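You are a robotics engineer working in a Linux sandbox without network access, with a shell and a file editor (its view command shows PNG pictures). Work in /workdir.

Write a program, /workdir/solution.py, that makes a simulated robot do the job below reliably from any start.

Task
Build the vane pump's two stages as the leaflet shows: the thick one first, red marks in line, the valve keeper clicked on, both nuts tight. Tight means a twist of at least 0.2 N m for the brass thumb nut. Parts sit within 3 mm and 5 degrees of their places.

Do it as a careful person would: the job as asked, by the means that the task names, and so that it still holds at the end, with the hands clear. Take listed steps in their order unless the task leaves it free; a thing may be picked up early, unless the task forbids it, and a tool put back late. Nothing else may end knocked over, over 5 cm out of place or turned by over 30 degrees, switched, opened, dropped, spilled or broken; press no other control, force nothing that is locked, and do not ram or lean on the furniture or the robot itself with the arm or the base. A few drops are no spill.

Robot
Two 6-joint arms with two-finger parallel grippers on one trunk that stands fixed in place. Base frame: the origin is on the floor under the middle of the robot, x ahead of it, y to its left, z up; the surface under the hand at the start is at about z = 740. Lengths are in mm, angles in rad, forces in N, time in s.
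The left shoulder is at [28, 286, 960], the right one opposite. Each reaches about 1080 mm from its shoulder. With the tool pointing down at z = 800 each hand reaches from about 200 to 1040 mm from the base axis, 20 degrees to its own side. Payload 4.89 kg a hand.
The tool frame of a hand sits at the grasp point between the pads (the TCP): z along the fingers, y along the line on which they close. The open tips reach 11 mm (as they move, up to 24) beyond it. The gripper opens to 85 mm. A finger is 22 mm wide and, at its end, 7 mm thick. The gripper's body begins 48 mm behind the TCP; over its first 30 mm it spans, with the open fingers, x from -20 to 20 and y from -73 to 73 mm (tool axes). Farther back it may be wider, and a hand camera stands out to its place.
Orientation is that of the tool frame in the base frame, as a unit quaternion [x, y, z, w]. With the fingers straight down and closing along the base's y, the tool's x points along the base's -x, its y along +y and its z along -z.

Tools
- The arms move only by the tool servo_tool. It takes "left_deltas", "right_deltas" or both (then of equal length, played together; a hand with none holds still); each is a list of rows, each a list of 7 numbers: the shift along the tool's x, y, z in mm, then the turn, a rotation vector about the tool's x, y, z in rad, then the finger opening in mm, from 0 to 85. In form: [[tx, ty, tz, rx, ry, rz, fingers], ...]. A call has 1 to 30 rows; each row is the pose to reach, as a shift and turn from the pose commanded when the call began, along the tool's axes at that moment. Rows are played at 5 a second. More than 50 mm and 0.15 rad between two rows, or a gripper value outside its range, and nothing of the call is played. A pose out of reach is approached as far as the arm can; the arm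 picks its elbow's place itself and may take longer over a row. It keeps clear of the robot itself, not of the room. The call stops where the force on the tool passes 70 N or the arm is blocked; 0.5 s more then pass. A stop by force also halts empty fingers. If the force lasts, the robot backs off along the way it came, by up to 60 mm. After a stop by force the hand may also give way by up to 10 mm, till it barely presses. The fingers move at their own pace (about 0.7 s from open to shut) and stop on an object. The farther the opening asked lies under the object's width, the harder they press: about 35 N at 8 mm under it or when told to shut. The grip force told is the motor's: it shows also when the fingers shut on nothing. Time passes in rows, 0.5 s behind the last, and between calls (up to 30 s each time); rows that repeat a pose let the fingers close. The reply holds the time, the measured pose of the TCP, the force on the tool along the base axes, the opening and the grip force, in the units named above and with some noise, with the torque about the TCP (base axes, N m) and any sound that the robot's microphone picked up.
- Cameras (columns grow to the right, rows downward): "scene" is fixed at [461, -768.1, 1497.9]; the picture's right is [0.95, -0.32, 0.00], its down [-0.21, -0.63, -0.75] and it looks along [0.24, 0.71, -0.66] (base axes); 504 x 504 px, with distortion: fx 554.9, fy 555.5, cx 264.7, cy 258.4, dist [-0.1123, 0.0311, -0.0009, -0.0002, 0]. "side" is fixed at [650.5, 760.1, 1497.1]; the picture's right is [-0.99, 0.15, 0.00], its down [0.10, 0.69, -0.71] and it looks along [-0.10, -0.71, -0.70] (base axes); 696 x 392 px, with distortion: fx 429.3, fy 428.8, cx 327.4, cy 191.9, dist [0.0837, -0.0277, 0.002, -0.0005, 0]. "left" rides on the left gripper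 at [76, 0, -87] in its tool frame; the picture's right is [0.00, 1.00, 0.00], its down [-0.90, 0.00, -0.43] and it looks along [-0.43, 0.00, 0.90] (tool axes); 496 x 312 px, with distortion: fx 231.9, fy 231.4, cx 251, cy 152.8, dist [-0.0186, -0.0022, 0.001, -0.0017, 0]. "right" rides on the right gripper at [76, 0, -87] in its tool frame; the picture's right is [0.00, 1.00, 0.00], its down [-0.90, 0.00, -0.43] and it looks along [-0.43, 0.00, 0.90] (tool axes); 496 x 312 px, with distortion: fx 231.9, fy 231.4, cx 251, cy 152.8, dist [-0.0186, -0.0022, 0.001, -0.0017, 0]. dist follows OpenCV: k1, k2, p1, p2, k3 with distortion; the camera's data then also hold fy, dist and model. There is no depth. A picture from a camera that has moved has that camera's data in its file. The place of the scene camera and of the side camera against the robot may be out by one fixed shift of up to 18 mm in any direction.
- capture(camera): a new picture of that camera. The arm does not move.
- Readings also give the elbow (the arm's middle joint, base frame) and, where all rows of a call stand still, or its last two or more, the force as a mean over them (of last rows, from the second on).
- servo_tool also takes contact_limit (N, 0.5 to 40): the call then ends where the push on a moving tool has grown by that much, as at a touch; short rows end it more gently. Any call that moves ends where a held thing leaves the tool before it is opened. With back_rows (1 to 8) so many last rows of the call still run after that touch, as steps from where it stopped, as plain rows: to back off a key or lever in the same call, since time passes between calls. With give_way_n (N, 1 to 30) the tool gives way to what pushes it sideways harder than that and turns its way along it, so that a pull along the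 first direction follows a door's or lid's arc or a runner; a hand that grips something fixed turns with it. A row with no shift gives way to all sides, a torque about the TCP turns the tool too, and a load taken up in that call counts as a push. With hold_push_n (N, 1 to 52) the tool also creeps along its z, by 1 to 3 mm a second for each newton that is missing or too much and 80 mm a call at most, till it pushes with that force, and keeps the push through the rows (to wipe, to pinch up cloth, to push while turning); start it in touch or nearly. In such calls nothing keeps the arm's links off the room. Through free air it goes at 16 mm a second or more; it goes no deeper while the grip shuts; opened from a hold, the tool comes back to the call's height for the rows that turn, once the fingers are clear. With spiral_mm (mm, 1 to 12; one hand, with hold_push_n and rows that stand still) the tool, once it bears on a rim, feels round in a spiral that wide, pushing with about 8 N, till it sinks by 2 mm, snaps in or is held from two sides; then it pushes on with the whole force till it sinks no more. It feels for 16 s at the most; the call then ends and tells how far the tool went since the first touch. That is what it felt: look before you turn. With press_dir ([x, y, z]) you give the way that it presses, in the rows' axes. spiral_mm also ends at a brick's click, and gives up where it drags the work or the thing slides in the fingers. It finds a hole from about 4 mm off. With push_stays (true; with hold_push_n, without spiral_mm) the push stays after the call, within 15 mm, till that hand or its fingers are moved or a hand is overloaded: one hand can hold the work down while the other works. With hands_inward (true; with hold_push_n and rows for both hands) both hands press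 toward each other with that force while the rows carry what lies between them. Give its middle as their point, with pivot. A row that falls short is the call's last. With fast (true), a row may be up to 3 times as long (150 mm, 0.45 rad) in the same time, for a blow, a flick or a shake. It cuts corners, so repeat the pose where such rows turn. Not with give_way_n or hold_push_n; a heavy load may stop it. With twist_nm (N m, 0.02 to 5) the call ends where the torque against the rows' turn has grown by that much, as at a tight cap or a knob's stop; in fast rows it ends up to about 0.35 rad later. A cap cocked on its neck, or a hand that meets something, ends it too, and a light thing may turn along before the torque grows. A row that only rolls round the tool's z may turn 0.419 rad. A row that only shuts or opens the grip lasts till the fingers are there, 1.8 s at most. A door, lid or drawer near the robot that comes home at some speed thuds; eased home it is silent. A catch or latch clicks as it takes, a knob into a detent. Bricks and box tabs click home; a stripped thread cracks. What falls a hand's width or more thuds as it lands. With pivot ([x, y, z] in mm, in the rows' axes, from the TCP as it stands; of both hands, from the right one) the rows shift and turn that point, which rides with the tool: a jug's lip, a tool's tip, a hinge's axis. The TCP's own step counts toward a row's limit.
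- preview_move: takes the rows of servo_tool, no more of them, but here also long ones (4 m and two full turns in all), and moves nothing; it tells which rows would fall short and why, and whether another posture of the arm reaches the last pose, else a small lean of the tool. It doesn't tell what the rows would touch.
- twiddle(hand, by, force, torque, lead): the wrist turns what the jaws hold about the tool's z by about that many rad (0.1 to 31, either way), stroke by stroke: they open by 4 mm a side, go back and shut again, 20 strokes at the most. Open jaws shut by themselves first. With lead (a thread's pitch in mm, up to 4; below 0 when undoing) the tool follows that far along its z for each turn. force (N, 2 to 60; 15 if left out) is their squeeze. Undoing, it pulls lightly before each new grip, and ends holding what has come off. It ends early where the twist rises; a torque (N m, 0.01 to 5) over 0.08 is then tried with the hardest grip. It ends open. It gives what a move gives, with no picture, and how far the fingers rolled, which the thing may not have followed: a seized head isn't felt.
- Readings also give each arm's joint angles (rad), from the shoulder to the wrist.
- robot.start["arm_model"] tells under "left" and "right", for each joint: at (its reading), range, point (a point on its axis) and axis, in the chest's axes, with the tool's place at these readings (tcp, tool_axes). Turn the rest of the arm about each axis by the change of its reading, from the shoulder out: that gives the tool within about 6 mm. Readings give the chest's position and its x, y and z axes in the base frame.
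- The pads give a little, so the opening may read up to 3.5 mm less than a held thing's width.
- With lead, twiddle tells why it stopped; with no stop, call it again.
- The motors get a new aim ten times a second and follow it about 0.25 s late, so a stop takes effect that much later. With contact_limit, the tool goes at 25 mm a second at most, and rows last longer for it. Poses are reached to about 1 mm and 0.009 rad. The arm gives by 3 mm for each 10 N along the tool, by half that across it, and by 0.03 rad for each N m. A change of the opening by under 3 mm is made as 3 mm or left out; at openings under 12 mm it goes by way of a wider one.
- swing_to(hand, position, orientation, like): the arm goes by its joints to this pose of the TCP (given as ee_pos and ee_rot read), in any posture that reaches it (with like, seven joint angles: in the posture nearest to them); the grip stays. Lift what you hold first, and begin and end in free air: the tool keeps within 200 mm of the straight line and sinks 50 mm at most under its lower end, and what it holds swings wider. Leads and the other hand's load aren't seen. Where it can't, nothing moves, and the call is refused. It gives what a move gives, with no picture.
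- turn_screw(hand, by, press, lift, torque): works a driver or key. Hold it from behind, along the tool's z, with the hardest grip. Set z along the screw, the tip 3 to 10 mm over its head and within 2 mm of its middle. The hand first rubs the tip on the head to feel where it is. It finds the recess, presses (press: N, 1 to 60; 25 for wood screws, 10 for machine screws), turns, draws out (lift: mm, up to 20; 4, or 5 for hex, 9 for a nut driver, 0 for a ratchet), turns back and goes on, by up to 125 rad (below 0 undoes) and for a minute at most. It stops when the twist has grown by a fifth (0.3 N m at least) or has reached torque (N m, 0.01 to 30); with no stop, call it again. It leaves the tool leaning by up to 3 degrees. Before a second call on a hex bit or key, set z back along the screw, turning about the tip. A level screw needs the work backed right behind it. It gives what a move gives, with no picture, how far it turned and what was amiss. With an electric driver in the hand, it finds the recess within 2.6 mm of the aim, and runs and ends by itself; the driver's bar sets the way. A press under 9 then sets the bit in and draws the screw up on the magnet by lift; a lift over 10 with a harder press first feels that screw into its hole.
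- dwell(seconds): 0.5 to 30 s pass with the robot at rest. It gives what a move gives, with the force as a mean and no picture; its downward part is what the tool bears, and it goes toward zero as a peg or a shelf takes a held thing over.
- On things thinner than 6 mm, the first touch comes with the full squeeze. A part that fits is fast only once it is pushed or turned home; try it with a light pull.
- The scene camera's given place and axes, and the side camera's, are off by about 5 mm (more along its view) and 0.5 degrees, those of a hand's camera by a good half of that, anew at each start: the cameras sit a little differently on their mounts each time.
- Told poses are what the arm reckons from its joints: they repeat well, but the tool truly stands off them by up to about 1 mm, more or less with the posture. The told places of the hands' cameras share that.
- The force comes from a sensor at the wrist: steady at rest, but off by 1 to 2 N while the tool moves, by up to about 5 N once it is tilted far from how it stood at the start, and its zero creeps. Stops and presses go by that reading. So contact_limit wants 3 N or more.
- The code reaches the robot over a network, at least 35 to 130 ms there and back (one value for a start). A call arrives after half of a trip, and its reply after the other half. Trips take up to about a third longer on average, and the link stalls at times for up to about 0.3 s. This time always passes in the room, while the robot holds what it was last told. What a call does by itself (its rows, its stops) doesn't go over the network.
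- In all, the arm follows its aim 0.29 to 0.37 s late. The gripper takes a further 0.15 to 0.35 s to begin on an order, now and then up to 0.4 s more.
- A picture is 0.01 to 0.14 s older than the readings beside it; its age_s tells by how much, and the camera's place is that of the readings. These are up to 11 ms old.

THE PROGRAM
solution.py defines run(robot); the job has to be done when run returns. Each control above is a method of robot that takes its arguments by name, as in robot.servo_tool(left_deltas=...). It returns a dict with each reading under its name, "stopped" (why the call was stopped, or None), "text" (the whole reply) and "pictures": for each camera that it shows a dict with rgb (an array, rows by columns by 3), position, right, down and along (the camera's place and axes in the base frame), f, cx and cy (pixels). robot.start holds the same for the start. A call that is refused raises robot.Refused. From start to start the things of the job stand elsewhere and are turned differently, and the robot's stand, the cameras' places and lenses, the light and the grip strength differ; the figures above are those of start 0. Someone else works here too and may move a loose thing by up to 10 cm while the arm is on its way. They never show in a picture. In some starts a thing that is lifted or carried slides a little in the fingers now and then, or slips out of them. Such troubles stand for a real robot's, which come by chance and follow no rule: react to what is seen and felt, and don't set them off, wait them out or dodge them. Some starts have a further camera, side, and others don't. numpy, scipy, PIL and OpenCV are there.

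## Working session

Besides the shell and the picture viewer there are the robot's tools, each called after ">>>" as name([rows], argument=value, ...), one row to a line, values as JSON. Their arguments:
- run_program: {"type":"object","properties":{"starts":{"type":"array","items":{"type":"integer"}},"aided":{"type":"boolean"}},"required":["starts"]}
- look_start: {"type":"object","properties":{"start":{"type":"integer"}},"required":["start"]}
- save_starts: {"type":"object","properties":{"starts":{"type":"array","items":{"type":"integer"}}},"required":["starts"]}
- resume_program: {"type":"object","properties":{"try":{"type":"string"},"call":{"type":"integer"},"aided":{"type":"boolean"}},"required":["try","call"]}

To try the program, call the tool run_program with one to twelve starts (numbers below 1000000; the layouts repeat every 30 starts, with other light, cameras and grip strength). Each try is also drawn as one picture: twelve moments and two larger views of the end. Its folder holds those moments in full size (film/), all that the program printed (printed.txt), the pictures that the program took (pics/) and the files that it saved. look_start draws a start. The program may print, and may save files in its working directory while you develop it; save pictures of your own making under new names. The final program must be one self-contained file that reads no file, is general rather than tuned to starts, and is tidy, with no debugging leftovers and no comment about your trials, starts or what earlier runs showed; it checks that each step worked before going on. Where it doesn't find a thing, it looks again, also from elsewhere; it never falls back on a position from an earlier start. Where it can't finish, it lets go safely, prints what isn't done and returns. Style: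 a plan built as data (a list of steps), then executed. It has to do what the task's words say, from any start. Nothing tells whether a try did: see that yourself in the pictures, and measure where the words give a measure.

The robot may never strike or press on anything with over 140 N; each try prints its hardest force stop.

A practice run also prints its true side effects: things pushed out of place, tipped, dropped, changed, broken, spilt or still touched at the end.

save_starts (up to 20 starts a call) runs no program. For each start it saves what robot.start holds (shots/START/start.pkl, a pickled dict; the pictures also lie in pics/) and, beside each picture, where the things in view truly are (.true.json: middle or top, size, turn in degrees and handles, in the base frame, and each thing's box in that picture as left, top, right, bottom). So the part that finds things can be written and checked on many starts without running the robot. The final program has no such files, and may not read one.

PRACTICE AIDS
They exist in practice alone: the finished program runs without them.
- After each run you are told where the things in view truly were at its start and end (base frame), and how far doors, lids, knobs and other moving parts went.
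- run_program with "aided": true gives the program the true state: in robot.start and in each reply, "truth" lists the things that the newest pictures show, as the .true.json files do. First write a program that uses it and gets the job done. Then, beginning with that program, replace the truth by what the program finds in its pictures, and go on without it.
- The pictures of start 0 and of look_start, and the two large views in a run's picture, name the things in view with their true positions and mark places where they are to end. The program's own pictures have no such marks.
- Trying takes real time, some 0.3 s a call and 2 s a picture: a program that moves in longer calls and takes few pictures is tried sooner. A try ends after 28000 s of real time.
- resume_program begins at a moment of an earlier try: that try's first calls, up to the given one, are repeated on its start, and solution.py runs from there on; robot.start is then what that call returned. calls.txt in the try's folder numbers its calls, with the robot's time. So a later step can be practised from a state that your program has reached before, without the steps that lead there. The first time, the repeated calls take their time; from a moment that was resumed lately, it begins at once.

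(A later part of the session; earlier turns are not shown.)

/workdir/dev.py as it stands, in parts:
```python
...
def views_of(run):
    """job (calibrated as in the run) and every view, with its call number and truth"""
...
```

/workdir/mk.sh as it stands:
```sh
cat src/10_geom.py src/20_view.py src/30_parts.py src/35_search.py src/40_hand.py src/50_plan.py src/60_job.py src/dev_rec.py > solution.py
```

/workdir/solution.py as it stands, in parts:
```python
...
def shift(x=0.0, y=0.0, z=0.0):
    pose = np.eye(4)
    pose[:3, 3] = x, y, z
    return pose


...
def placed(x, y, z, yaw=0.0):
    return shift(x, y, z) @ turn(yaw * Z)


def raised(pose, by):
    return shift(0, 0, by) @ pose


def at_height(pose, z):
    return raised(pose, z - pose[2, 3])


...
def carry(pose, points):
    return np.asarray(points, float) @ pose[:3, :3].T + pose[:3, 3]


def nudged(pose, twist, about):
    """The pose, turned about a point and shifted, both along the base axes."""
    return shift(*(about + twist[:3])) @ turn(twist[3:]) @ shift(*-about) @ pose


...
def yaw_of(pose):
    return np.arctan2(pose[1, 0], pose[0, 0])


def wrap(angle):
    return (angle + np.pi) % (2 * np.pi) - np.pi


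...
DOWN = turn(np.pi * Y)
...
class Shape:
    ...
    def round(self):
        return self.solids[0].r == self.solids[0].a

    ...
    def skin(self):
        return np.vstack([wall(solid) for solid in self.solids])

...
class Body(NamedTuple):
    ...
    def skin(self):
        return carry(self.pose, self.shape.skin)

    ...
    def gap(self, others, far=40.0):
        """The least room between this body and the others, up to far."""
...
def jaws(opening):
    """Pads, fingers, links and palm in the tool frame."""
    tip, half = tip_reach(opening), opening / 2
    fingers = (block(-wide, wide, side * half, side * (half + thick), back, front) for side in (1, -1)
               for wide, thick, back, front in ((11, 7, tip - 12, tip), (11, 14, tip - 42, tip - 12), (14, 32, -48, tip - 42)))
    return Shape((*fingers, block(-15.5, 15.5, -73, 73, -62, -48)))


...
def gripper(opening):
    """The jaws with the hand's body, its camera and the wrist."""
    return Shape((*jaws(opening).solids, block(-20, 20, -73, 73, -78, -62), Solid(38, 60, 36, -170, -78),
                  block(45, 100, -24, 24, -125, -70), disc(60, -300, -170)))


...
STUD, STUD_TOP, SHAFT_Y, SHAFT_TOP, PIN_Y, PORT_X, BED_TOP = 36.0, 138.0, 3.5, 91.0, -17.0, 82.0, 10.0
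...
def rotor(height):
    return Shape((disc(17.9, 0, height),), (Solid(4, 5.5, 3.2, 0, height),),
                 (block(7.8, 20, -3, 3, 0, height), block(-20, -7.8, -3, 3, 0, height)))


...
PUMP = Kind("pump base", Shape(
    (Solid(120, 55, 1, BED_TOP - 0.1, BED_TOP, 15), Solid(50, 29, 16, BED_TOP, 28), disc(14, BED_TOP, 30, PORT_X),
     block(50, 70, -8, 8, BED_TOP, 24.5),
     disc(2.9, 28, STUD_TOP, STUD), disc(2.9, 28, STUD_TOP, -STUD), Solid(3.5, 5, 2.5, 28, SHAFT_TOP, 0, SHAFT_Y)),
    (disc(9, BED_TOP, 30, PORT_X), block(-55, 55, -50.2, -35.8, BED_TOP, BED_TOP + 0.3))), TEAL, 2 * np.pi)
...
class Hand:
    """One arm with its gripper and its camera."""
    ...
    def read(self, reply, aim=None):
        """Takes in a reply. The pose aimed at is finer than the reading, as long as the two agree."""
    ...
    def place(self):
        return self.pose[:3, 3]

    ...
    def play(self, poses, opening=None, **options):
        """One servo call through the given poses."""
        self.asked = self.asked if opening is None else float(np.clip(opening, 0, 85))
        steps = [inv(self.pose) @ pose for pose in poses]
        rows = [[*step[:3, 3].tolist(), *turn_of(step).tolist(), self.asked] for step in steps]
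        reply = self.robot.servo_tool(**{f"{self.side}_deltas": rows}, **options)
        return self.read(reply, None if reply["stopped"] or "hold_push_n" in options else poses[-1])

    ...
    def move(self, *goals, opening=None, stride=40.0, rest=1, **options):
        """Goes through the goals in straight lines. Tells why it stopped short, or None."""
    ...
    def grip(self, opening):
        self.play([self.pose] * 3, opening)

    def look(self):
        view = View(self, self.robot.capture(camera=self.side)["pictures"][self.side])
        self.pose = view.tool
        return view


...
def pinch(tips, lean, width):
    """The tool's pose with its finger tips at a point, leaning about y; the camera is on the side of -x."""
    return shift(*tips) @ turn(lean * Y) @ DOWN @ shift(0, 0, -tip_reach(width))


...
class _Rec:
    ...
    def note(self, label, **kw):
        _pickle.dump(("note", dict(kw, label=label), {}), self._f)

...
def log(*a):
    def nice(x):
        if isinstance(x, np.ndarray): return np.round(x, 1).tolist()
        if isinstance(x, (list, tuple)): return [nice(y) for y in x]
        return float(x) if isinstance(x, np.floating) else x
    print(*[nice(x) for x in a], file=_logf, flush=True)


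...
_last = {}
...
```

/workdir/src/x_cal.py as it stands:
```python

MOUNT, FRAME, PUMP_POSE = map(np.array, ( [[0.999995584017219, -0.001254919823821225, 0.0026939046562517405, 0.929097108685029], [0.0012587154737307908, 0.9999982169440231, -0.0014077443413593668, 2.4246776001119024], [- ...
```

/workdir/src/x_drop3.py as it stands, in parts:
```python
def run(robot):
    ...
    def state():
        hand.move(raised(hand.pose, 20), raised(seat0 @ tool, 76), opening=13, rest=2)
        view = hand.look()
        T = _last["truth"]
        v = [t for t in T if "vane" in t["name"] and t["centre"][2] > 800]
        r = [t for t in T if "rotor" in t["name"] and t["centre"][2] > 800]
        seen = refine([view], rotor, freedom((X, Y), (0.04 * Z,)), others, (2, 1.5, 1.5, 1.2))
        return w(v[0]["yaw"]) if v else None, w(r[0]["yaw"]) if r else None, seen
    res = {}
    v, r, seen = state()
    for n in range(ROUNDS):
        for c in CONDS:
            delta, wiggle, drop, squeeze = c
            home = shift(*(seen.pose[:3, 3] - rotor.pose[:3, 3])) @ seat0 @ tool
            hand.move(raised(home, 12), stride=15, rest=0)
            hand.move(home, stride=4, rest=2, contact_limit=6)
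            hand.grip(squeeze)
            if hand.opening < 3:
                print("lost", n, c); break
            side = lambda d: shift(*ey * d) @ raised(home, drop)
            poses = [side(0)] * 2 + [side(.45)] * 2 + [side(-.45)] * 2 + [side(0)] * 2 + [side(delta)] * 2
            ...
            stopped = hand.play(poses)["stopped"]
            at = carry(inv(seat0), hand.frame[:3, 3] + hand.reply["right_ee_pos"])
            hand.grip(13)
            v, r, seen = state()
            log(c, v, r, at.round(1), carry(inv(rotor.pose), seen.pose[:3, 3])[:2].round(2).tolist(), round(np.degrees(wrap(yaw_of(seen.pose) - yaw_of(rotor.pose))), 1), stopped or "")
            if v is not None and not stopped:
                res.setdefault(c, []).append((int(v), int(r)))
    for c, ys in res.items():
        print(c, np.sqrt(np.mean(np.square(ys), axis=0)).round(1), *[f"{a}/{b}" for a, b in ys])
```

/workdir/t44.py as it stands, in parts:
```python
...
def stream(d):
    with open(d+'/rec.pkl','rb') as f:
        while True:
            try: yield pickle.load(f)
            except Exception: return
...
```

```bash
cd /workdir; head -34 runs/033_start0/log.txt | cut -c1-130
```

```text
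[0, 0, 11, 0] 0.0 -1.0 [2.4, 0.5, 54.5] [0.72, -0.04] -1.1 
[0.3, 0, 11, 0] 0.0 -1.0 [2.5, 0.3, 54.3] [0.54, -0.21] -1.8 
[-0.3, 0, 11, 0] -1.0 -1.0 [1.8, -0.0, 54.0] [0.45, -0.27] -1.6 
[0, 0, 9.7, 0] 0.0 -4.0 [1.9, -0.5, 53.0] [0.32, -0.24] -3.7 
[0.7, 0, 11, 0] -2.0 -1.0 [2.2, -0.1, 54.3] [0.22, 0.36] -1.1 
[-0.7, 0, 11, 0] 0.0 -1.0 [2.6, 0.1, 54.7] [0.53, -0.33] -1.6 
[0.7, 0.4, 11, 0] 0.0 0.0 [2.6, 1.0, 53.8] [0.52, -0.45] -0.1 
[-0.7, 0.4, 11, 0] -8.0 -4.0 [2.3, -0.5, 54.8] [0.59, -0.13] -3.5 
[0, 0, 11, 0] -5.0 -2.0 [2.1, 0.6, 54.7] [0.47, -0.02] -1.8 
[0.3, 0, 11, 0] -7.0 -2.0 [1.6, 0.2, 55.1] [0.41, -0.33] -2.2 
[-0.3, 0, 11, 0] -4.0 -2.0 [1.5, -0.0, 54.7] [0.44, -0.44] -2.3 
[0, 0, 9.7, 0] -7.0 -2.0 [1.6, -0.1, 53.7] [0.53, -0.12] -1.8 
[0.7, 0, 11, 0] -1.0 -1.0 [2.2, 0.5, 54.1] [0.33, -0.14] -1.1 
[-0.7, 0, 11, 0] 1.0 -1.0 [1.6, 0.4, 53.4] [0.34, -0.31] -0.8 
[0.7, 0.4, 11, 0] -1.0 -1.0 [2.5, 0.5, 54.7] [0.37, -0.2] -1.0 
[-0.7, 0.4, 11, 0] -5.0 -6.0 [1.5, -1.1, 54.9] [0.46, -0.45] -5.8 
[0, 0, 11, 0] -3.0 -3.0 [1.2, 0.2, 54.8] [0.38, 0.23] -2.7 
[0.3, 0, 11, 0] -2.0 -1.0 [1.9, 0.3, 55.0] [0.71, -0.44] -1.2 
[-0.3, 0, 11, 0] 0.0 -1.0 [1.7, -0.0, 54.4] [0.64, -0.51] -1.5 
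[0, 0, 9.7, 0] -6.0 -3.0 [2.2, -0.3, 52.4] [0.46, -0.35] -3.0 
[0.7, 0, 11, 0] -2.0 -3.0 [2.5, 0.5, 54.0] [0.59, 0.16] -2.9 
[-0.7, 0, 11, 0] 2.0 -2.0 [1.8, -0.0, 54.2] [0.45, -0.49] -2.1 
[0.7, 0.4, 11, 0] 2.0 -1.0 [2.5, 0.2, 54.2] [0.69, -0.38] -0.7 
[-0.7, 0.4, 11, 0] 0.0 -2.0 [2.2, -1.2, 54.6] [0.57, -0.31] -2.4 
[0, 0, 11, 0] -4.0 -5.0 [2.1, -0.6, 53.7] [0.52, -0.41] -4.1 
[0.3, 0, 11, 0] -5.0 -2.0 [1.9, 0.1, 55.1] [0.72, -0.37] -2.2 
[-0.3, 0, 11, 0] -4.0 -3.0 [1.9, -0.3, 54.7] [0.52, -0.38] -3.4 
[0, 0, 9.7, 0] -3.0 -4.0 [2.2, -0.4, 53.0] [0.3, -0.28] -3.5 
[0.7, 0, 11, 0] -5.0 -1.0 [2.7, 0.8, 53.6] [0.32, -0.09] -1.5 
[-0.7, 0, 11, 0] -4.0 -2.0 [1.8, -0.0, 54.6] [0.54, -0.45] -2.5 
[0.7, 0.4, 11, 0] -5.0 -3.0 [1.9, 0.4, 54.7] [0.37, 0.02] -2.9 
[-0.7, 0.4, 11, 0] -3.0 -4.0 [1.6, -0.6, 55.1] [0.24, -0.48] -3.8 
[0, 0, 11, 0] -2.0 -2.0 [1.7, -0.7, 54.7] [0.53, -0.49] -2.4 
[0.3, 0, 11, 0] 0.0 -1.0 [1.6, 0.3, 54.5] [0.62, -0.51] -1.0 
```

```bash
cd /workdir; cat > t51.py <<'E'
import sys,numpy as np
from t44 import stream
np.set_printoptions(suppress=True,precision=2)
R=[(n,kw,r) for n,kw,r in stream('runs/028_start42') if n!='note']
from scipy.spatial.transform import Rotation as Rt
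import solution as S
for i in range(int(sys.argv[1]),int(sys.argv[2])):
    n,kw,r=R[i]
    if n=='capture':
        p=r['pictures'][kw['camera']]; T=S.shift(*p['position']); T[:3,:3]=np.c_[p['right'],p['down'],p['along']]; T=T@S.inv(S.CAMERA)
        print(i,'cap',T[:3,3],np.degrees(S.yaw_of(T)).round(2),np.degrees(T[:2,2]), r.get('right_ee_pos'))
    elif 'right_deltas' in kw:
        q=Rt.from_quat(r['right_ee_rot']).as_matrix()
        print(i,len(kw['right_deltas']),np.array(kw['right_deltas'][-1]),r['right_ee_pos'],np.degrees(np.arctan2(q[1,0],q[0,0])).round(2),np.degrees(q[:2,2]))
E
python3 t51.py 114 134; python3 t51.py 140 152
```

```text
114 6 [-55.08  64.78  -0.02  -0.     0.     0.    85.  ] [484.1, -170.8, 863.6] 180.0 [0.11 0.  ]
115 cap [ 483.93 -171.48  863.53] 179.98 [ 0.02 -0.03] None
116 17 [54.84  2.55 36.5  -0.03  0.03  1.63 13.  ] [429.2, -168.4, 827.5] 86.6 [0.15 2.18]
117 cap [ 429.02 -169.03  827.6 ] 86.59 [0.1  2.15] None
118 1 [-1.32  0.02 24.56 -0.   -0.    0.   13.  ] [429.1, -168.9, 802.8] 86.6 [0.15 2.18]
119 5 [-0.43  0.   12.38 -0.    0.   -0.   13.  ] [429.5, -168.6, 790.5] 86.6 [0.15 2.18]
120 3 [ 0.  0.  0. -0. -0. -0.  0.] [429.4, -168.6, 790.5] 86.6 [0.15 2.18]
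121 5 [  0.87   0.   -24.98  -0.    -0.    -0.     0.  ] [429.4, -168.7, 815.3] 86.6 [0.15 2.18]
122 cap [ 429.2  -168.93  815.68] 86.58 [0.1  2.15] None
123 23 [ 166.78   92.68 -109.94    0.08   -0.     -2.27    0.  ] [532.1, -12.1, 931.2] -143.39 [-1.45 -1.45]
124 10 [-72.19  26.81  -2.58   0.03  -0.    -0.93   0.  ] [574.1, 52.3, 931.2] -90.33 [ 0.16 -2.11]
125 cap [574.    51.94 931.18] -90.36 [ 0.01 -2.17] None
126 8 [-3.73  0.32 91.25 -0.   -0.   -0.01  0.  ] [574.4, 52.6, 840.0] -89.84 [ 0.   -2.27]
127 6 [-0.67 -0.   18.99 -0.   -0.   -0.    0.  ] [574.4, 52.9, 820.4] -89.84 [ 0.   -2.27]
128 3 [ 0.   0.   0.   0.  -0.   0.  12.7] [574.4, 52.9, 820.5] -89.84 [ 0.   -2.27]
129 4 [  1.13   0.   -31.98   0.    -0.     0.    12.7 ] [574.1, 52.5, 852.6] -89.84 [ 0.   -2.27]
130 2 [  2.2    0.   -62.53   0.    -0.     0.    12.7 ] [573.8, 52.8, 915.5] -89.84 [ 0.   -2.11]
131 15 [-69.02   0.31  29.68  -0.03  -0.03   1.57  85.  ] [573.4, 120.9, 882.6] -179.66 [0.23 0.  ]
132 cap [573.11 120.41 882.7 ] -179.57 [ 0.07 -0.04] None
133 7 [-54.79 -65.66  -0.5   -0.     0.     0.01  85.  ] [628.6, 55.5, 883.3] 179.77 [ 0.11 -0.  ]
140 cap [ 485.59 -131.41  863.78] 179.85 [0.06 0.33] None
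141 17 [54.55 -2.64 36.81  0.03 -0.03  1.63 13.  ] [431.6, -133.5, 826.9] 86.35 [ 0.17 -2.19]
142 cap [ 431.33 -134.06  827.08] 86.4 [ 0.08 -2.27] None
143 1 [ 0.48 -0.54 24.18  0.    0.   -0.   13.  ] [431.1, -134.2, 802.4] 86.36 [-0.39 -2.1 ]
144 5 [ 0.43 -0.   12.38  0.    0.    0.   13.  ] [431.2, -134.2, 791.0] 86.35 [-0.31 -2.02]
145 3 [-0. -0.  0. -0.  0.  0.  0.] [431.3, -133.9, 790.0] 86.35 [-0.31 -2.02]
146 5 [ -0.87  -0.   -24.98   0.     0.     0.     0.  ] [431.3, -134.0, 815.5] 86.35 [-0.31 -2.02]
147 cap [ 430.94 -134.43  815.52] 86.4 [-0.38 -2.05] None
148 22 [ 157.5    90.39 -122.53   -0.09   -0.01   -2.27    0.  ] [531.8, 21.0, 932.2] -143.39 [2.29 1.84]
149 10 [-71.48  26.9    2.99  -0.04  -0.    -0.93   0.  ] [573.3, 85.9, 932.9] -90.32 [0.01 2.75]
150 cap [573.11  85.28 932.75] -90.31 [-0.07  2.67] None
151 8 [ 3.83 -0.41 92.74  0.    0.01 -0.01  0.  ] [574.1, 86.3, 839.8] -89.83 [0.4  2.51]
```

```bash
cd /workdir; python3 - <<'E'
s=open('src/x_drop3.py').read()
a=s.index("            delta, wiggle"); b=s.index("            v, r, seen = state()\n            log")
s=s[:a]+'''            depth, drop, squeeze, gap, radial = c
            yaw = np.degrees(wrap(yaw_of(seen.pose) - yaw_of(rotor.pose))); r0 = r
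            slot = carry(seen.pose, (14.5, 0, 0)) - seat0[:3, 3]
            home = shift(*(slot + ey * (BIAS - 0.15 * yaw))) @ raised(seat0 @ tool, 6 - depth)
            hand.move(raised(home, 12), stride=15, rest=0)
            hand.move(home, stride=4, rest=2, contact_limit=6)
            hand.grip(squeeze)
            if hand.opening < 3:
                print("lost", n, c); break
            top = raised(home, drop)
            stopped = hand.play([top] * 3 + [shift(*ex * -1.5) @ top] * 2 * (radial is not None) + [shift(*ex * (radial - 1.5 if radial is not None else 0)) @ top] * 2)["stopped"]
            at = carry(inv(seat0), hand.frame[:3, 3] + hand.reply["right_ee_pos"])
            hand.grip(5 + gap)
'''+s[b:]
s=s.replace('f"{a}/{b}"','f"{a}/{b}"')
open('src/x_drop4.py','w').write(s)
E
sh mk.sh; cat src/x_cal.py src/x_drop4.py >> solution.py; cat >> solution.py <<'E'
SEED, ROUNDS, FLIP, BIAS = 1, 18, 0, 0.45
CONDS = [(6,11,0,8,None),(6,11,3.5,8,None),(6,11,0,3.5,None),(6,5,0,8,None),(6,1,0,8,None),(6,11,0,8,0.7)]
E
```

```text
(no output)
```

>>> resume_program(try="031_start0", call=197, aided=true)

```text
start 0: the program ran to its end; ended at 1625 s after 759 calls; force stops 0; side effects: none; picture: runs/034_start0/film.png
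truly, at the start (base frame, mm): thick stator middle [794.0, 77.0, 753.0], turned 89.0 degrees; thick rotor middle [742.0, 375.0, 753.0], turned -115.0 degrees; long vane middle [483.0, -172.0, 761.0], turned -73.0 degrees; long vane middle [495.0, -210.0, 761.0], turned -73.0 degrees; thin stator middle [489.0, 97.0, 749.0], turned 104.0 degrees; thin rotor middle [610.0, 193.0, 749.0], turned -106.0 degrees; short vane middle [609.0, -363.0, 749.0], turned -20.0 degrees; short vane middle [676.0, -195.0, 749.0], turned 0.0 degrees; black middle plate middle [712.0, 251.0, 745.0], turned 8.0 degrees; silver end plate middle [527.0, 326.0, 755.0], turned 4.0 degrees; exhaust valve middle [487.0, 0.0, 745.0], turned 132.0 degrees; inlet strainer middle [808.0, -395.0, 755.0], turned 89.0 degrees; blue oil baffle middle [753.0, -270.0, 756.0], turned -108.0 degrees; spacer sleeve middle [578.0, 56.0, 753.0], turned -20.0 degrees; spacer sleeve middle [666.0, -376.0, 753.0], turned 99.0 degrees; valve keeper middle [610.0, -221.0, 746.0], turned 62.0 degrees
truly, at the end (base frame, mm): thick stator middle [671.0, 20.0, 781.0], turned -90.0 degrees; thick rotor middle [742.0, 375.0, 753.0], turned -115.0 degrees; long vane middle [483.0, -172.0, 761.0], turned -73.0 degrees; long vane middle [675.0, 6.0, 817.0], turned 89.0 degrees; thin stator middle [671.0, 20.0, 813.0], turned -90.0 degrees; thin rotor middle [674.0, 20.0, 813.0], turned 91.0 degrees; short vane middle [609.0, -363.0, 749.0], turned -20.0 degrees; short vane middle [676.0, -195.0, 749.0], turned 0.0 degrees; black middle plate middle [670.0, 21.0, 799.0], turned -90.0 degrees; silver end plate middle [527.0, 326.0, 755.0], turned 4.0 degrees; exhaust valve middle [487.0, 0.0, 745.0], turned 132.0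 degrees; inlet strainer middle [808.0, -395.0, 755.0], turned 89.0 degrees; blue oil baffle middle [753.0, -270.0, 756.0], turned -108.0 degrees; spacer sleeve middle [578.0, 56.0, 753.0], turned -20.0 degrees; spacer sleeve middle [666.0, -376.0, 753.0], turned 99.0 degrees; valve keeper middle [610.0, -221.0, 746.0], turned 62.0 degrees
(6, 11, 0, 8, None) [2.3 1. ] 0/0 4/0 0/0 4/3 2/0 0/0 2/0 4/2 -3/0 1/0 2/0 -1/0 -1/0 0/0 0/-1 -1/0 4/2
(6, 11, 3.5, 8, None) [2.2 1.1] -1/0 0/0 1/-1 3/3 1/0 0/0 0/0 1/2 0/2 -2/-1 3/0 -1/-1 -4/0 -2/0 -3/0 -1/0 2/1 5/1
(6, 11, 0, 3.5, None) [1.7 0.9] 0/-1 4/0 0/0 1/1 0/0 -1/0 -1/0 0/2 3/2 1/-1 3/0 0/-1 -1/0 0/0 0/0 1/1 3/1
(6, 5, 0, 8, None) [2.2 0.9] -4/-1 2/0 2/0 4/2 0/0 0/0 3/0 2/2 2/2 -2/0 -2/0 -1/0 0/0 -1/0 2/0 4/1 0/1 0/1
(6, 1, 0, 8, None) [0.3 0.7] 0/0 0/0 0/0 -1/2 0/0 0/0 0/0 0/2 0/0 0/0 -1/0 0/0 0/0 0/0 0/0 0/0 0/1 0/1
(6, 11, 0, 8, 0.7) [1.2 0.9] 0/0 0/-1 0/0 2/0 2/0 0/0 1/2 3/2 1/0 0/0 0/0 0/0 0/0 0/0 0/0 0/0 2/2 -1/1
```

```bash
cd /workdir; python3 - <<'E'
s=open('src/x_drop4.py').read()
s=s.replace("depth, drop, squeeze, gap, radial = c","depth, drop, squeeze, gap = 6, 11, 0, 8; radial, tilt, roll = c")
a=s.index("            stopped = hand.play"); b=s.index("            at = carry")
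s=s[:a]+'''            poses = [top] * 3
            if radial is not None:
                poses += [shift(*ex * -1.5) @ top] * 2 + [shift(*ex * (radial - 1.5)) @ top] * 2
            poses += [nudged(poses[-1], np.r_[0, 0, 0, ey * np.radians(tilt) + ex * np.radians(roll)], seat0[:3, 3] + 14 * Z)] * 3
            stopped = hand.play(poses)["stopped"]
'''+s[b:]
open('src/x_drop5.py','w').write(s)
E
sh mk.sh; cat src/x_cal.py src/x_drop5.py >> solution.py; cat >> solution.py <<'E'
SEED, ROUNDS, FLIP, BIAS = 1, 22, 0, 0.4
CONDS = [(None,0,0),(0.2,0,0),(0.7,0,0),(1.2,0,0),(1.8,0,0),(0.9,3,0),(0.9,-3,0)]
E
```

```text
(no output)
```

>>> resume_program(try="031_start0", call=197, aided=true)

```text
start 0: the program ran to its end; ended at 2264 s after 1081 calls; force stops 0; side effects: none; picture: runs/035_start0/film.png
truly, at the start (base frame, mm): thick stator middle [794.0, 77.0, 753.0], turned 89.0 degrees; thick rotor middle [742.0, 375.0, 753.0], turned -115.0 degrees; long vane middle [483.0, -172.0, 761.0], turned -73.0 degrees; long vane middle [495.0, -210.0, 761.0], turned -73.0 degrees; thin stator middle [489.0, 97.0, 749.0], turned 104.0 degrees; thin rotor middle [610.0, 193.0, 749.0], turned -106.0 degrees; short vane middle [609.0, -363.0, 749.0], turned -20.0 degrees; short vane middle [676.0, -195.0, 749.0], turned 0.0 degrees; black middle plate middle [712.0, 251.0, 745.0], turned 8.0 degrees; silver end plate middle [527.0, 326.0, 755.0], turned 4.0 degrees; exhaust valve middle [487.0, 0.0, 745.0], turned 132.0 degrees; inlet strainer middle [808.0, -395.0, 755.0], turned 89.0 degrees; blue oil baffle middle [753.0, -270.0, 756.0], turned -108.0 degrees; spacer sleeve middle [578.0, 56.0, 753.0], turned -20.0 degrees; spacer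 sleeve middle [666.0, -376.0, 753.0], turned 99.0 degrees; valve keeper middle [610.0, -221.0, 746.0], turned 62.0 degrees
truly, at the end (base frame, mm): thick stator middle [671.0, 20.0, 781.0], turned -90.0 degrees; thick rotor middle [742.0, 375.0, 753.0], turned -115.0 degrees; long vane middle [483.0, -172.0, 761.0], turned -73.0 degrees; long vane middle [673.0, 5.0, 817.0], turned 87.0 degrees; thin stator middle [671.0, 20.0, 813.0], turned -90.0 degrees; thin rotor middle [673.0, 20.0, 813.0], turned 89.0 degrees; short vane middle [609.0, -363.0, 749.0], turned -20.0 degrees; short vane middle [676.0, -195.0, 749.0], turned 0.0 degrees; black middle plate middle [670.0, 21.0, 799.0], turned -90.0 degrees; silver end plate middle [527.0, 326.0, 755.0], turned 4.0 degrees; exhaust valve middle [487.0, 0.0, 745.0], turned 132.0 degrees; inlet strainer middle [808.0, -395.0, 755.0], turned 89.0 degrees; blue oil baffle middle [753.0, -270.0, 756.0], turned -108.0 degrees; spacer sleeve middle [578.0, 56.0, 753.0], turned -20.0 degrees; spacer sleeve middle [666.0, -376.0, 753.0], turned 99.0 degrees; valve keeper middle [610.0, -221.0, 746.0], turned 62.0 degrees
(None, 0, 0) [2.2 1.1] 0/-1 0/0 0/0 0/0 0/0 2/0 0/0 -2/0 0/1 1/0 2/0 0/0 2/0 3/2 6/4 0/0 0/0 3/1 -1/-1 0/0 0/0 -6/-1
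(0.2, 0, 0) [2.1 1.1] 1/0 0/0 -3/0 -1/0 0/0 2/0 -1/1 0/0 2/0 -2/0 -1/0 -2/0 3/0 4/2 4/4 0/0 0/0 4/1 1/-1 1/-2 -2/-1 -2/-1
(0.7, 0, 0) [2.  1.4] 0/0 -2/0 0/0 -3/-1 0/0 0/0 0/0 -1/-1 0/0 5/0 -2/0 -1/0 -1/0 4/1 2/6 0/0 -1/0 -2/0 -1/-1 -4/0 0/-1 -2/-1
(1.2, 0, 0) [2. 1.] 0/0 0/-1 -3/0 0/-1 -1/0 0/0 5/0 -3/-1 0/0 1/-1 0/0 -1/0 4/1 -3/1 4/4 0/0 -1/0 0/0 0/0 -1/0 -1/0 -1/0
(1.8, 0, 0) [1.9 1.2] 0/0 -1/0 -1/-1 -2/-1 0/0 0/0 0/0 -1/0 -4/0 3/-1 1/-1 0/0 1/1 5/3 4/4 1/0 1/0 0/0 0/-1 1/-1 -1/0
(0.9, 3, 0) [1.8 0.9] -1/0 1/0 -1/-1 -2/0 1/0 0/0 0/0 0/0 3/0 1/0 0/0 0/0 1/1 5/4 -1/0 1/0 -2/0 0/0 -4/0 1/-1 0/0 1/0
(0.9, -3, 0) [1.8 0.7] 0/0 0/0 0/0 0/0 3/0 -2/0 -1/0 0/0 1/0 1/0 0/0 0/0 2/2 -6/0 0/0 1/0 -1/-1 0/0 -1/-1 0/-2 -3/-1
```

```bash
cd /workdir; cat > src/x_sq.py <<'E'


def run(robot):
    robot = _Rec(robot)
    robot._put = lambda *a: None
    pump = placed(*PUMP_AT, 740, -np.pi / 2)
    hands = [Hand(robot, s) for s in ("left", "right")]
    hand = min(hands, key=lambda h: norm(h.place[:2] - pump[:2, 3]))
    def state():
        T = robot.capture(camera=hand.side)["truth"]
        T = [t for t in T if abs(t["centre"][2] - 740 - (TOP - 9 - 4 * (TOP < 60))) < 2.5 and "stator" not in t["name"]]
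        return [(t["name"].split()[1][0], int(t["centre"][1]), int((t["yaw"]) % 180 - 90)) + ((t["tilt"],) if t["tilt"] % 180 else ()) for t in sorted(T, key=lambda t: t["centre"][1])]
    OPEN = 21
    def pose(lean, spin=0):
        return pump @ placed(0, SHAFT_Y, TOP - 1, np.pi / 2 + spin) @ pinch((0, 0, 0), lean, OPEN) @ shift(11 * np.sign(lean))
    goal = pose(LEAN)
    fixtures = [Body(PUMP.shape, pump)]
    print("gap", [round(Body(gripper(OPEN), shift(d) @ goal).gap(fixtures), 1) for d in (-4, 0, 4)], "lowest", Body(jaws(OPEN), goal).skin[:, 2].min() - 740)
    up = raised(goal, 60)
    hand.move(at_height(hand.pose, 740 + 230), at_height(goal, 740 + 230), up, opening=OPEN, rest=3)
    print(hand.side, state())
    for press, strokes in TRIALS:
        hand.move(raised(goal, 6), stride=15, rest=2)
        f0 = hand.force
        hand.move(raised(goal, -2), stride=2, contact_limit=3)
        z = hand.place[2] - goal[2, 3]; f1 = hand.force - f0
        base = at_height(goal, hand.place[2] - press)
        out = []
        for d in strokes:
            pose_ = shift(d) @ base if np.isscalar(d) else nudged(base, np.r_[0, 0, 0, 0, 0, d[0]], carry(pump, (0, SHAFT_Y, 0)))
            hand.move(pose_, stride=1.5, rest=2)
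            out.append((hand.force - f0)[[0, 2]].round(1).tolist())
        hand.move(raised(hand.pose, 8), up, stride=15, rest=2)
        print(press, strokes, "z %.1f f %.1f" % (z, f1[2]), out, state())

E
sh mk.sh; cat src/x_sq.py >> solution.py; cat >> solution.py <<'E'
PUMP_AT, TOP, LEAN = (570, 70), 82, -0.8
TRIALS = [(0,(0,)),(0,(1.2,-1.2,0)),(0,(3.3,-3.3,0)),(0,(3.3,-3.3,0)),(0,((.12,),0)),(0,(3.3,-3.3,0)),(0,((-.12,),0)),(0,(3.3,-3.3,0))]
E
python3 - <<'E'
import solution as S, numpy as np
pump=S.placed(570,70,740,-np.pi/2)
for TOP in (54,82):
  for lean in (-.7,-.8,-.9,.6,.7,.8):
    g=pump @ S.placed(0, 3.5, TOP - 1, np.pi / 2) @ S.pinch((0, 0, 0), lean, 21) @ S.shift(11 * np.sign(lean))
    sk=S.Body(S.jaws(21),g).skin; k=sk[:,2].argmin()
    print(TOP,lean,[round(S.Body(S.gripper(21), S.shift(d) @ g).gap([S.Body(S.PUMP.shape,pump)]), 1) for d in (-4, 0, 4)],(sk[k]-(570,70,740)).round(1), (S.Body(S.gripper(21),g).skin[-2000:,2].min()-740).round())
E
```

```text
54 -0.7 [np.float64(5.5), np.float64(1.5), np.float64(-2.5)] [ 3.5 10.9 53. ] 68.0
54 -0.8 [np.float64(7.0), np.float64(6.3), np.float64(2.3)] [ 3.5 10.9 53. ] 55.0
54 -0.9 [np.float64(7.0), np.float64(7.0), np.float64(7.0)] [ 3.5 10.9 53. ] 42.0
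54 0.6 [np.float64(-0.3), np.float64(3.7), np.float64(7.0)] [ 3.5 17.1 53. ] 119.0
54 0.7 [np.float64(4.5), np.float64(7.0), np.float64(7.0)] [ 3.5 17.1 53. ] 114.0
54 0.8 [np.float64(7.0), np.float64(7.0), np.float64(7.0)] [ 3.5 17.1 53. ] 105.0
82 -0.7 [np.float64(5.5), np.float64(1.5), np.float64(-2.5)] [ 3.5 10.9 81. ] 96.0
82 -0.8 [np.float64(7.0), np.float64(6.3), np.float64(2.3)] [ 3.5 10.9 81. ] 83.0
82 -0.9 [np.float64(7.0), np.float64(7.0), np.float64(7.0)] [ 3.5 10.9 81. ] 70.0
82 0.6 [np.float64(-0.3), np.float64(3.7), np.float64(7.0)] [ 3.5 17.1 81. ] 147.0
82 0.7 [np.float64(4.5), np.float64(7.0), np.float64(7.0)] [ 3.5 17.1 81. ] 142.0
82 0.8 [np.float64(7.0), np.float64(7.0), np.float64(7.0)] [ 3.5 17.1 81. ] 133.0
```

```bash
cd /workdir; sed -i 's/PUMP_AT, TOP, LEAN = (570, 70), 82, -0.8$/PUMP_AT, TOP, LEAN = (570, 70), 82, -0.85/' solution.py; tail -2 solution.py | cut -c1-80
```

```text
PUMP_AT, TOP, LEAN = (570, 70), 82, -0.85
TRIALS = [(0,(0,)),(0,(1.2,-1.2,0)),(0,(3.3,-3.3,0)),(0,(3.3,-3.3,0)),(0,((.12,)
```

>>> resume_program(try="028_start42", call=299, aided=true)

```text
start 42: the program ran to its end; ended at 697 s after 54 calls; force stops 0; side effects: none; picture: runs/036_start42/film.png
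truly, at the start (base frame, mm): thick stator middle [667.0, 241.0, 753.0], turned -56.0 degrees; thick rotor middle [526.0, 247.0, 753.0], turned 100.0 degrees; long vane middle [431.0, -131.0, 761.0], turned -93.0 degrees; long vane middle [429.0, -171.0, 761.0], turned -93.0 degrees; thin stator middle [405.0, 418.0, 749.0], turned 76.0 degrees; thin rotor middle [424.0, 167.0, 749.0], turned -84.0 degrees; short vane middle [554.0, -40.0, 759.0], turned -128.0 degrees; short vane middle [489.0, -267.0, 749.0], turned -96.0 degrees; black middle plate middle [434.0, 260.0, 745.0], turned -16.0 degrees; silver end plate middle [596.0, 371.0, 755.0], turned -164.0 degrees; exhaust valve middle [444.0, 66.0, 745.0], turned -51.0 degrees; inlet strainer middle [557.0, -330.0, 755.0], turned -14.0 degrees; blue oil baffle middle [541.0, -236.0, 756.0], turned -94.0 degrees; spacer sleeve middle [366.0, 146.0, 753.0], turned -119.0 degrees; spacer sleeve middle [492.0, -102.0, 753.0], turned -57.0 degrees; valve keeper middle [345.0, -40.0, 746.0], turned 137.0 degrees
truly, at the end (base frame, mm): thick stator middle [571.0, 70.0, 781.0], turned -90.0 degrees; thin stator middle [570.0, 69.0, 813.0], turned -90.0 degrees; thin rotor middle [574.0, 70.0, 813.0], turned 89.0 degrees; short vane middle [574.0, 84.0, 813.0], turned 88.0 degrees; short vane middle [573.0, 54.0, 813.0], turned 89.0 degrees; black middle plate middle [570.0, 69.0, 799.0], turned -91.0 degrees; silver end plate middle [596.0, 371.0, 755.0], turned -164.0 degrees; exhaust valve middle [444.0, 66.0, 745.0], turned -51.0 degrees; inlet strainer middle [557.0, -330.0, 755.0], turned -14.0 degrees; blue oil baffle middle [541.0, -236.0, 756.0], turned -94.0 degrees; spacer sleeve middle [366.0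, 146.0, 753.0], turned -119.0 degrees; spacer sleeve middle [492.0, -102.0, 753.0], turned -57.0 degrees; valve keeper middle [345.0, -40.0, 746.0], turned 137.0 degrees; brass thumb nut middle [666.0, -36.0, 748.0], turned 96.0 degrees; brass thumb nut middle [549.0, -374.0, 748.0], turned 75.0 degrees; pump leaflet middle [868.0, 126.0, 873.0], turned -92.0 degrees
gap [np.float64(7.0), np.float64(7.0), np.float64(4.7)] lowest 81.00002780507975
right [('v', 54, -7), ('r', 70, 0), ('v', 85, 0)]
0 (0,) z 0.1 f 0.3 [[-0.3, 0.1]] [('v', 54, -7), ('r', 70, 0), ('v', 85, 0)]
0 (1.2, -1.2, 0) z 0.0 f 0.3 [[-0.0, 0.2], [0.1, -0.3], [0.1, -0.2]] [('v', 54, -7), ('r', 70, 0), ('v', 85, 0)]
0 (3.3, -3.3, 0) z 0.0 f 0.9 [[-0.2, 0.4], [0.7, 0.4], [0.3, -0.0]] [('v', 54, -5), ('r', 70, 0), ('v', 85, 0)]
0 (3.3, -3.3, 0) z 0.1 f 0.1 [[-0.6, -0.4], [1.0, 0.9], [-1.0, 0.3]] [('v', 54, -5), ('r', 70, 0), ('v', 84, 0)]
0 ((0.12,), 0) z 0.1 f 0.7 [[0.2, 0.0], [0.3, -0.7]] [('v', 54, -4), ('r', 70, 0), ('v', 84, 1)]
0 (3.3, -3.3, 0) z 0.0 f 0.8 [[-0.4, 0.0], [0.0, -0.6], [-0.3, -0.6]] [('v', 54, -1), ('r', 70, 0), ('v', 84, 1)]
0 ((-0.12,), 0) z 0.1 f 0.3 [[-0.0, 0.2], [-0.2, 0.3]] [('v', 54, -2), ('r', 70, -1), ('v', 84, -2)]
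0 (3.3, -3.3, 0) z 0.0 f 1.1 [[-0.6, -0.2], [0.1, -0.2], [-0.4, -0.3]] [('v', 54, -1), ('r', 70, -1), ('v', 84, -2)]
```

```bash
cd /workdir; sh mk.sh; cat src/x_sq.py >> solution.py; cat >> solution.py <<'E'
PUMP_AT, TOP, LEAN = (570, 70), 82, -0.9
A=(3.5,-3.5,0)
TRIALS = [(.7,A),(.7,A),(.7,((.2,),)),(.7,A),(.7,A),(.7,((-.2,),)),(.7,A),(.7,A),(1.3,((.25,),)),(1.3,A),(1.3,((-.25,),)),(1.3,A),(0.3,((.25,),)),(.3,A),(.3,A)]
E
```

```text
(no output)
```

>>> resume_program(try="028_start42", call=299, aided=true)

```text
start 42: the program ran to its end; ended at 769 s after 97 calls; force stops 0; side effects: none; picture: runs/037_start42/film.png
truly, at the start (base frame, mm): thick stator middle [667.0, 241.0, 753.0], turned -56.0 degrees; thick rotor middle [526.0, 247.0, 753.0], turned 100.0 degrees; long vane middle [431.0, -131.0, 761.0], turned -93.0 degrees; long vane middle [429.0, -171.0, 761.0], turned -93.0 degrees; thin stator middle [405.0, 418.0, 749.0], turned 76.0 degrees; thin rotor middle [424.0, 167.0, 749.0], turned -84.0 degrees; short vane middle [554.0, -40.0, 759.0], turned -128.0 degrees; short vane middle [489.0, -267.0, 749.0], turned -96.0 degrees; black middle plate middle [434.0, 260.0, 745.0], turned -16.0 degrees; silver end plate middle [596.0, 371.0, 755.0], turned -164.0 degrees; exhaust valve middle [444.0, 66.0, 745.0], turned -51.0 degrees; inlet strainer middle [557.0, -330.0, 755.0], turned -14.0 degrees; blue oil baffle middle [541.0, -236.0, 756.0], turned -94.0 degrees; spacer sleeve middle [366.0, 146.0, 753.0], turned -119.0 degrees; spacer sleeve middle [492.0, -102.0, 753.0], turned -57.0 degrees; valve keeper middle [345.0, -40.0, 746.0], turned 137.0 degrees
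truly, at the end (base frame, mm): thick stator middle [571.0, 70.0, 781.0], turned -90.0 degrees; thin stator middle [570.0, 70.0, 813.0], turned -90.0 degrees; thin rotor middle [574.0, 70.0, 813.0], turned 90.0 degrees; short vane middle [574.0, 84.0, 813.0], turned 89.0 degrees; short vane middle [573.0, 55.0, 813.0], turned 89.0 degrees; black middle plate middle [570.0, 69.0, 799.0], turned -91.0 degrees; silver end plate middle [596.0, 371.0, 755.0], turned -164.0 degrees; exhaust valve middle [444.0, 66.0, 745.0], turned -51.0 degrees; inlet strainer middle [557.0, -330.0, 755.0], turned -14.0 degrees; blue oil baffle middle [541.0, -236.0, 756.0], turned -94.0 degrees; spacer sleeve middle [366.0, 146.0, 753.0], turned -119.0 degrees; spacer sleeve middle [492.0, -102.0, 753.0], turned -57.0 degrees; valve keeper middle [345.0, -40.0, 746.0], turned 137.0 degrees; brass thumb nut middle [666.0, -36.0, 748.0], turned 96.0 degrees; brass thumb nut middle [549.0, -374.0, 748.0], turned 75.0 degrees; pump leaflet middle [868.0, 126.0, 873.0], turned -92.0 degrees
gap [np.float64(7.0), np.float64(7.0), np.float64(7.0)] lowest 81.00002899112906
right [('v', 54, -7), ('r', 70, 0), ('v', 85, 0)]
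0.7 (3.5, -3.5, 0) z 0.1 f 2.8 [[-2.6, 4.0], [3.4, 3.8], [-2.1, 3.5]] [('v', 55, -4), ('r', 70, 0), ('v', 84, 0)]
0.7 (3.5, -3.5, 0) z 0.0 f 0.2 [[-0.7, 2.4], [3.3, 3.0], [-1.7, 1.9]] [('v', 55, -1), ('r', 70, -1), ('v', 84, 1)]
0.7 ((0.2,),) z 0.0 f -0.0 [[-0.5, 2.9]] [('v', 55, 2), ('r', 70, 2), ('v', 84, 1)]
0.7 (3.5, -3.5, 0) z 0.0 f 0.4 [[-1.4, 2.1], [2.3, 2.2], [-1.6, 1.4]] [('v', 54, -1), ('r', 70, 0), ('v', 84, 0)]
0.7 (3.5, -3.5, 0) z -0.1 f 0.5 [[-1.6, 2.5], [3.1, 1.6], [-1.9, 0.6]] [('v', 54, 0), ('r', 70, 0), ('v', 84, 0)]
0.7 ((-0.2,),) z 0.1 f 0.1 [[1.1, 0.5]] [('v', 55, -4), ('r', 70, -4), ('v', 84, -3)]
0.7 (3.5, -3.5, 0) z 0.1 f 0.5 [[-1.5, 2.4], [2.4, 3.0], [-0.3, 2.3]] [('v', 54, -6), ('r', 70, -4), ('v', 84, -3)]
0.7 (3.5, -3.5, 0) z -0.1 f 0.6 [[-1.2, 2.1], [2.4, 3.4], [-1.6, 3.0]] [('v', 54, -6), ('r', 70, -6), ('v', 84, -3)]
1.3 ((0.25,),) z -0.1 f 0.3 [[0.5, 2.7]] [('v', 54, -4), ('r', 70, 0), ('v', 84, -2)]
1.3 (3.5, -3.5, 0) z 0.1 f 0.4 [[-1.3, 2.5], [3.0, 3.9], [-1.3, 1.8]] [('v', 55, 0), ('r', 70, 0), ('v', 84, -1)]
1.3 ((-0.25,),) z 0.0 f 0.9 [[3.7, 2.5]] [('v', 55, -2), ('r', 70, -5), ('v', 84, -5)]
1.3 (3.5, -3.5, 0) z 0.0 f 0.2 [[-2.1, 3.7], [3.0, 3.0], [-0.6, 3.7]] [('v', 55, -6), ('r', 70, -4), ('v', 84, -4)]
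0.3 ((0.25,),) z 0.0 f 0.4 [[-0.3, 0.3]] [('v', 55, -6), ('r', 70, -1), ('v', 84, -2)]
0.3 (3.5, -3.5, 0) z 0.0 f 0.5 [[-0.6, -0.6], [1.8, 2.2], [-0.8, 2.0]] [('v', 54, -4), ('r', 70, -3), ('v', 84, -1)]
0.3 (3.5, -3.5, 0) z 0.0 f 0.7 [[-0.7, 0.1], [2.3, 2.4], [-0.9, 0.0]] [('v', 55, -1), ('r', 70, 0), ('v', 84, -1)]
```

```bash
cd /workdir; cat > cal.py <<'E'
import sys
from dev import *
job,V=views_of(sys.argv[1])
print("\nCAL =",{h.side:(h.mount.tolist(),h.frame.tolist()) for h in job.hands},"\nPUMP_POSE = np.array(",job.pump.pose.tolist(),")")
E
cat > src/x_sq2.py <<'E'


def run(robot):
    robot = _Rec(robot)
    pump = PUMP_POSE
    hands = [Hand(robot, s) for s in ("left", "right")]
    for h in hands:
        h.mount, h.frame = map(np.array, CAL[h.side]); h.read(robot.start)
    hand = min(hands, key=lambda h: norm(h.place[:2] - pump[:2, 3]))
    axis = pump @ placed(0, SHAFT_Y, TOP - 1, np.pi / 2)
    def state():
        for height in HEIGHTS:
            hand.move(axis @ shift(76, 0, height - 87) @ DOWN, opening=85, rest=2)
            robot.note("top", top=TOP, height=height)
            hand.look()
        T = [t for t in _last["truth"] if abs(t["centre"][2] - 740 - (TOP - 9 - 4 * (TOP < 60))) < 2.5 and "stator" not in t["name"]]
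        return [int((t["yaw"]) % 180 - 90) for t in sorted(T, key=lambda t: t["centre"][1])]
    OPEN = 21
    goal = axis @ pinch((0, 0, 0), LEAN, OPEN) @ shift(11 * np.sign(LEAN))
    high = axis @ shift(76, 0, 138 + 30 - TOP) @ DOWN
    hand.move(at_height(hand.pose, 740 + 230), at_height(high, 740 + 230))
    now = state()
    rng = np.random.default_rng(SEED)
    for n in range(ROUNDS):
        press = PRESS[rng.integers(len(PRESS))]
        worst = max(now, key=abs)
        sign = -np.sign(worst) if abs(worst) > 2 else rng.choice([-1, 1])
        strokes = ACTS[rng.integers(len(ACTS))]
        hand.move(high, at_height(goal, 740 + 165), raised(goal, 6), opening=OPEN, rest=2)
        hand.move(raised(goal, -2), stride=2, contact_limit=3)
        z = hand.place[2] - goal[2, 3]
        base = at_height(goal, hand.place[2] - press)
        hand.move(*[p for kind, d in strokes for p in [shift(d * sign) @ base if kind == "s" else nudged(base, np.r_[0, 0, 0, 0, 0, d * sign], axis[:3, 3])] * 3], rest=1)
        hand.move(raised(hand.pose, 8), at_height(goal, 740 + 165), high, rest=0)
        new = state()
        log(now, press, [(k, d * sign) for k, d in strokes], "z %.1f" % z, new)
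        now = new

E
cat > mksq.sh <<'E'
sh mk.sh; python3 cal.py $1 > src/x_cal.py; cat src/x_cal.py src/x_sq2.py >> solution.py; cat >> solution.py <<F
TOP, LEAN, SEED, ROUNDS, HEIGHTS, PRESS = $2, -0.9, $3, $4, (170, 140, 118), (0.2, 0.7)
ACTS = [[("t", .17)], [("t", .22)], [("t", .27)], [("t", .27), ("t", -.15)], [("s", 3.5), ("s", -3.5), ("s", 0)], [("t", -.27), ("t", .2)]]
F
E
sh mksq.sh 028_start42 82 1 30
```

```text
(no output)
```

>>> resume_program(try="028_start42", call=299, aided=true)

```text
start 42: the program ran to its end; ended at 1085 s after 307 calls; force stops 0; side effects: none; picture: runs/038_start42/film.png
truly, at the start (base frame, mm): thick stator middle [667.0, 241.0, 753.0], turned -56.0 degrees; thick rotor middle [526.0, 247.0, 753.0], turned 100.0 degrees; long vane middle [431.0, -131.0, 761.0], turned -93.0 degrees; long vane middle [429.0, -171.0, 761.0], turned -93.0 degrees; thin stator middle [405.0, 418.0, 749.0], turned 76.0 degrees; thin rotor middle [424.0, 167.0, 749.0], turned -84.0 degrees; short vane middle [554.0, -40.0, 759.0], turned -128.0 degrees; short vane middle [489.0, -267.0, 749.0], turned -96.0 degrees; black middle plate middle [434.0, 260.0, 745.0], turned -16.0 degrees; silver end plate middle [596.0, 371.0, 755.0], turned -164.0 degrees; exhaust valve middle [444.0, 66.0, 745.0], turned -51.0 degrees; inlet strainer middle [557.0, -330.0, 755.0], turned -14.0 degrees; blue oil baffle middle [541.0, -236.0, 756.0], turned -94.0 degrees; spacer sleeve middle [366.0, 146.0, 753.0], turned -119.0 degrees; spacer sleeve middle [492.0, -102.0, 753.0], turned -57.0 degrees; valve keeper middle [345.0, -40.0, 746.0], turned 137.0 degrees
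truly, at the end (base frame, mm): thick stator middle [571.0, 70.0, 781.0], turned -90.0 degrees; thin stator middle [571.0, 70.0, 813.0], turned -90.0 degrees; thin rotor middle [574.0, 70.0, 813.0], turned 94.0 degrees; short vane middle [573.0, 85.0, 813.0], turned 96.0 degrees; short vane middle [575.0, 55.0, 813.0], turned 96.0 degrees; black middle plate middle [570.0, 69.0, 799.0], turned -91.0 degrees; silver end plate middle [596.0, 371.0, 755.0], turned -164.0 degrees; exhaust valve middle [444.0, 66.0, 745.0], turned -51.0 degrees; inlet strainer middle [557.0, -330.0, 755.0], turned -14.0 degrees; blue oil baffle middle [541.0, -236.0, 756.0], turned -94.0 degrees; spacer sleeve middle [366.0, 146.0, 753.0], turned -119.0 degrees; spacer sleeve middle [492.0, -102.0, 753.0], turned -57.0 degrees; valve keeper middle [345.0, -40.0, 746.0], turned 137.0 degrees; brass thumb nut middle [666.0, -36.0, 748.0], turned 96.0 degrees; brass thumb nut middle [549.0, -374.0, 748.0], turned 75.0 degrees; pump leaflet middle [868.0, 126.0, 873.0], turned -92.0 degrees
```

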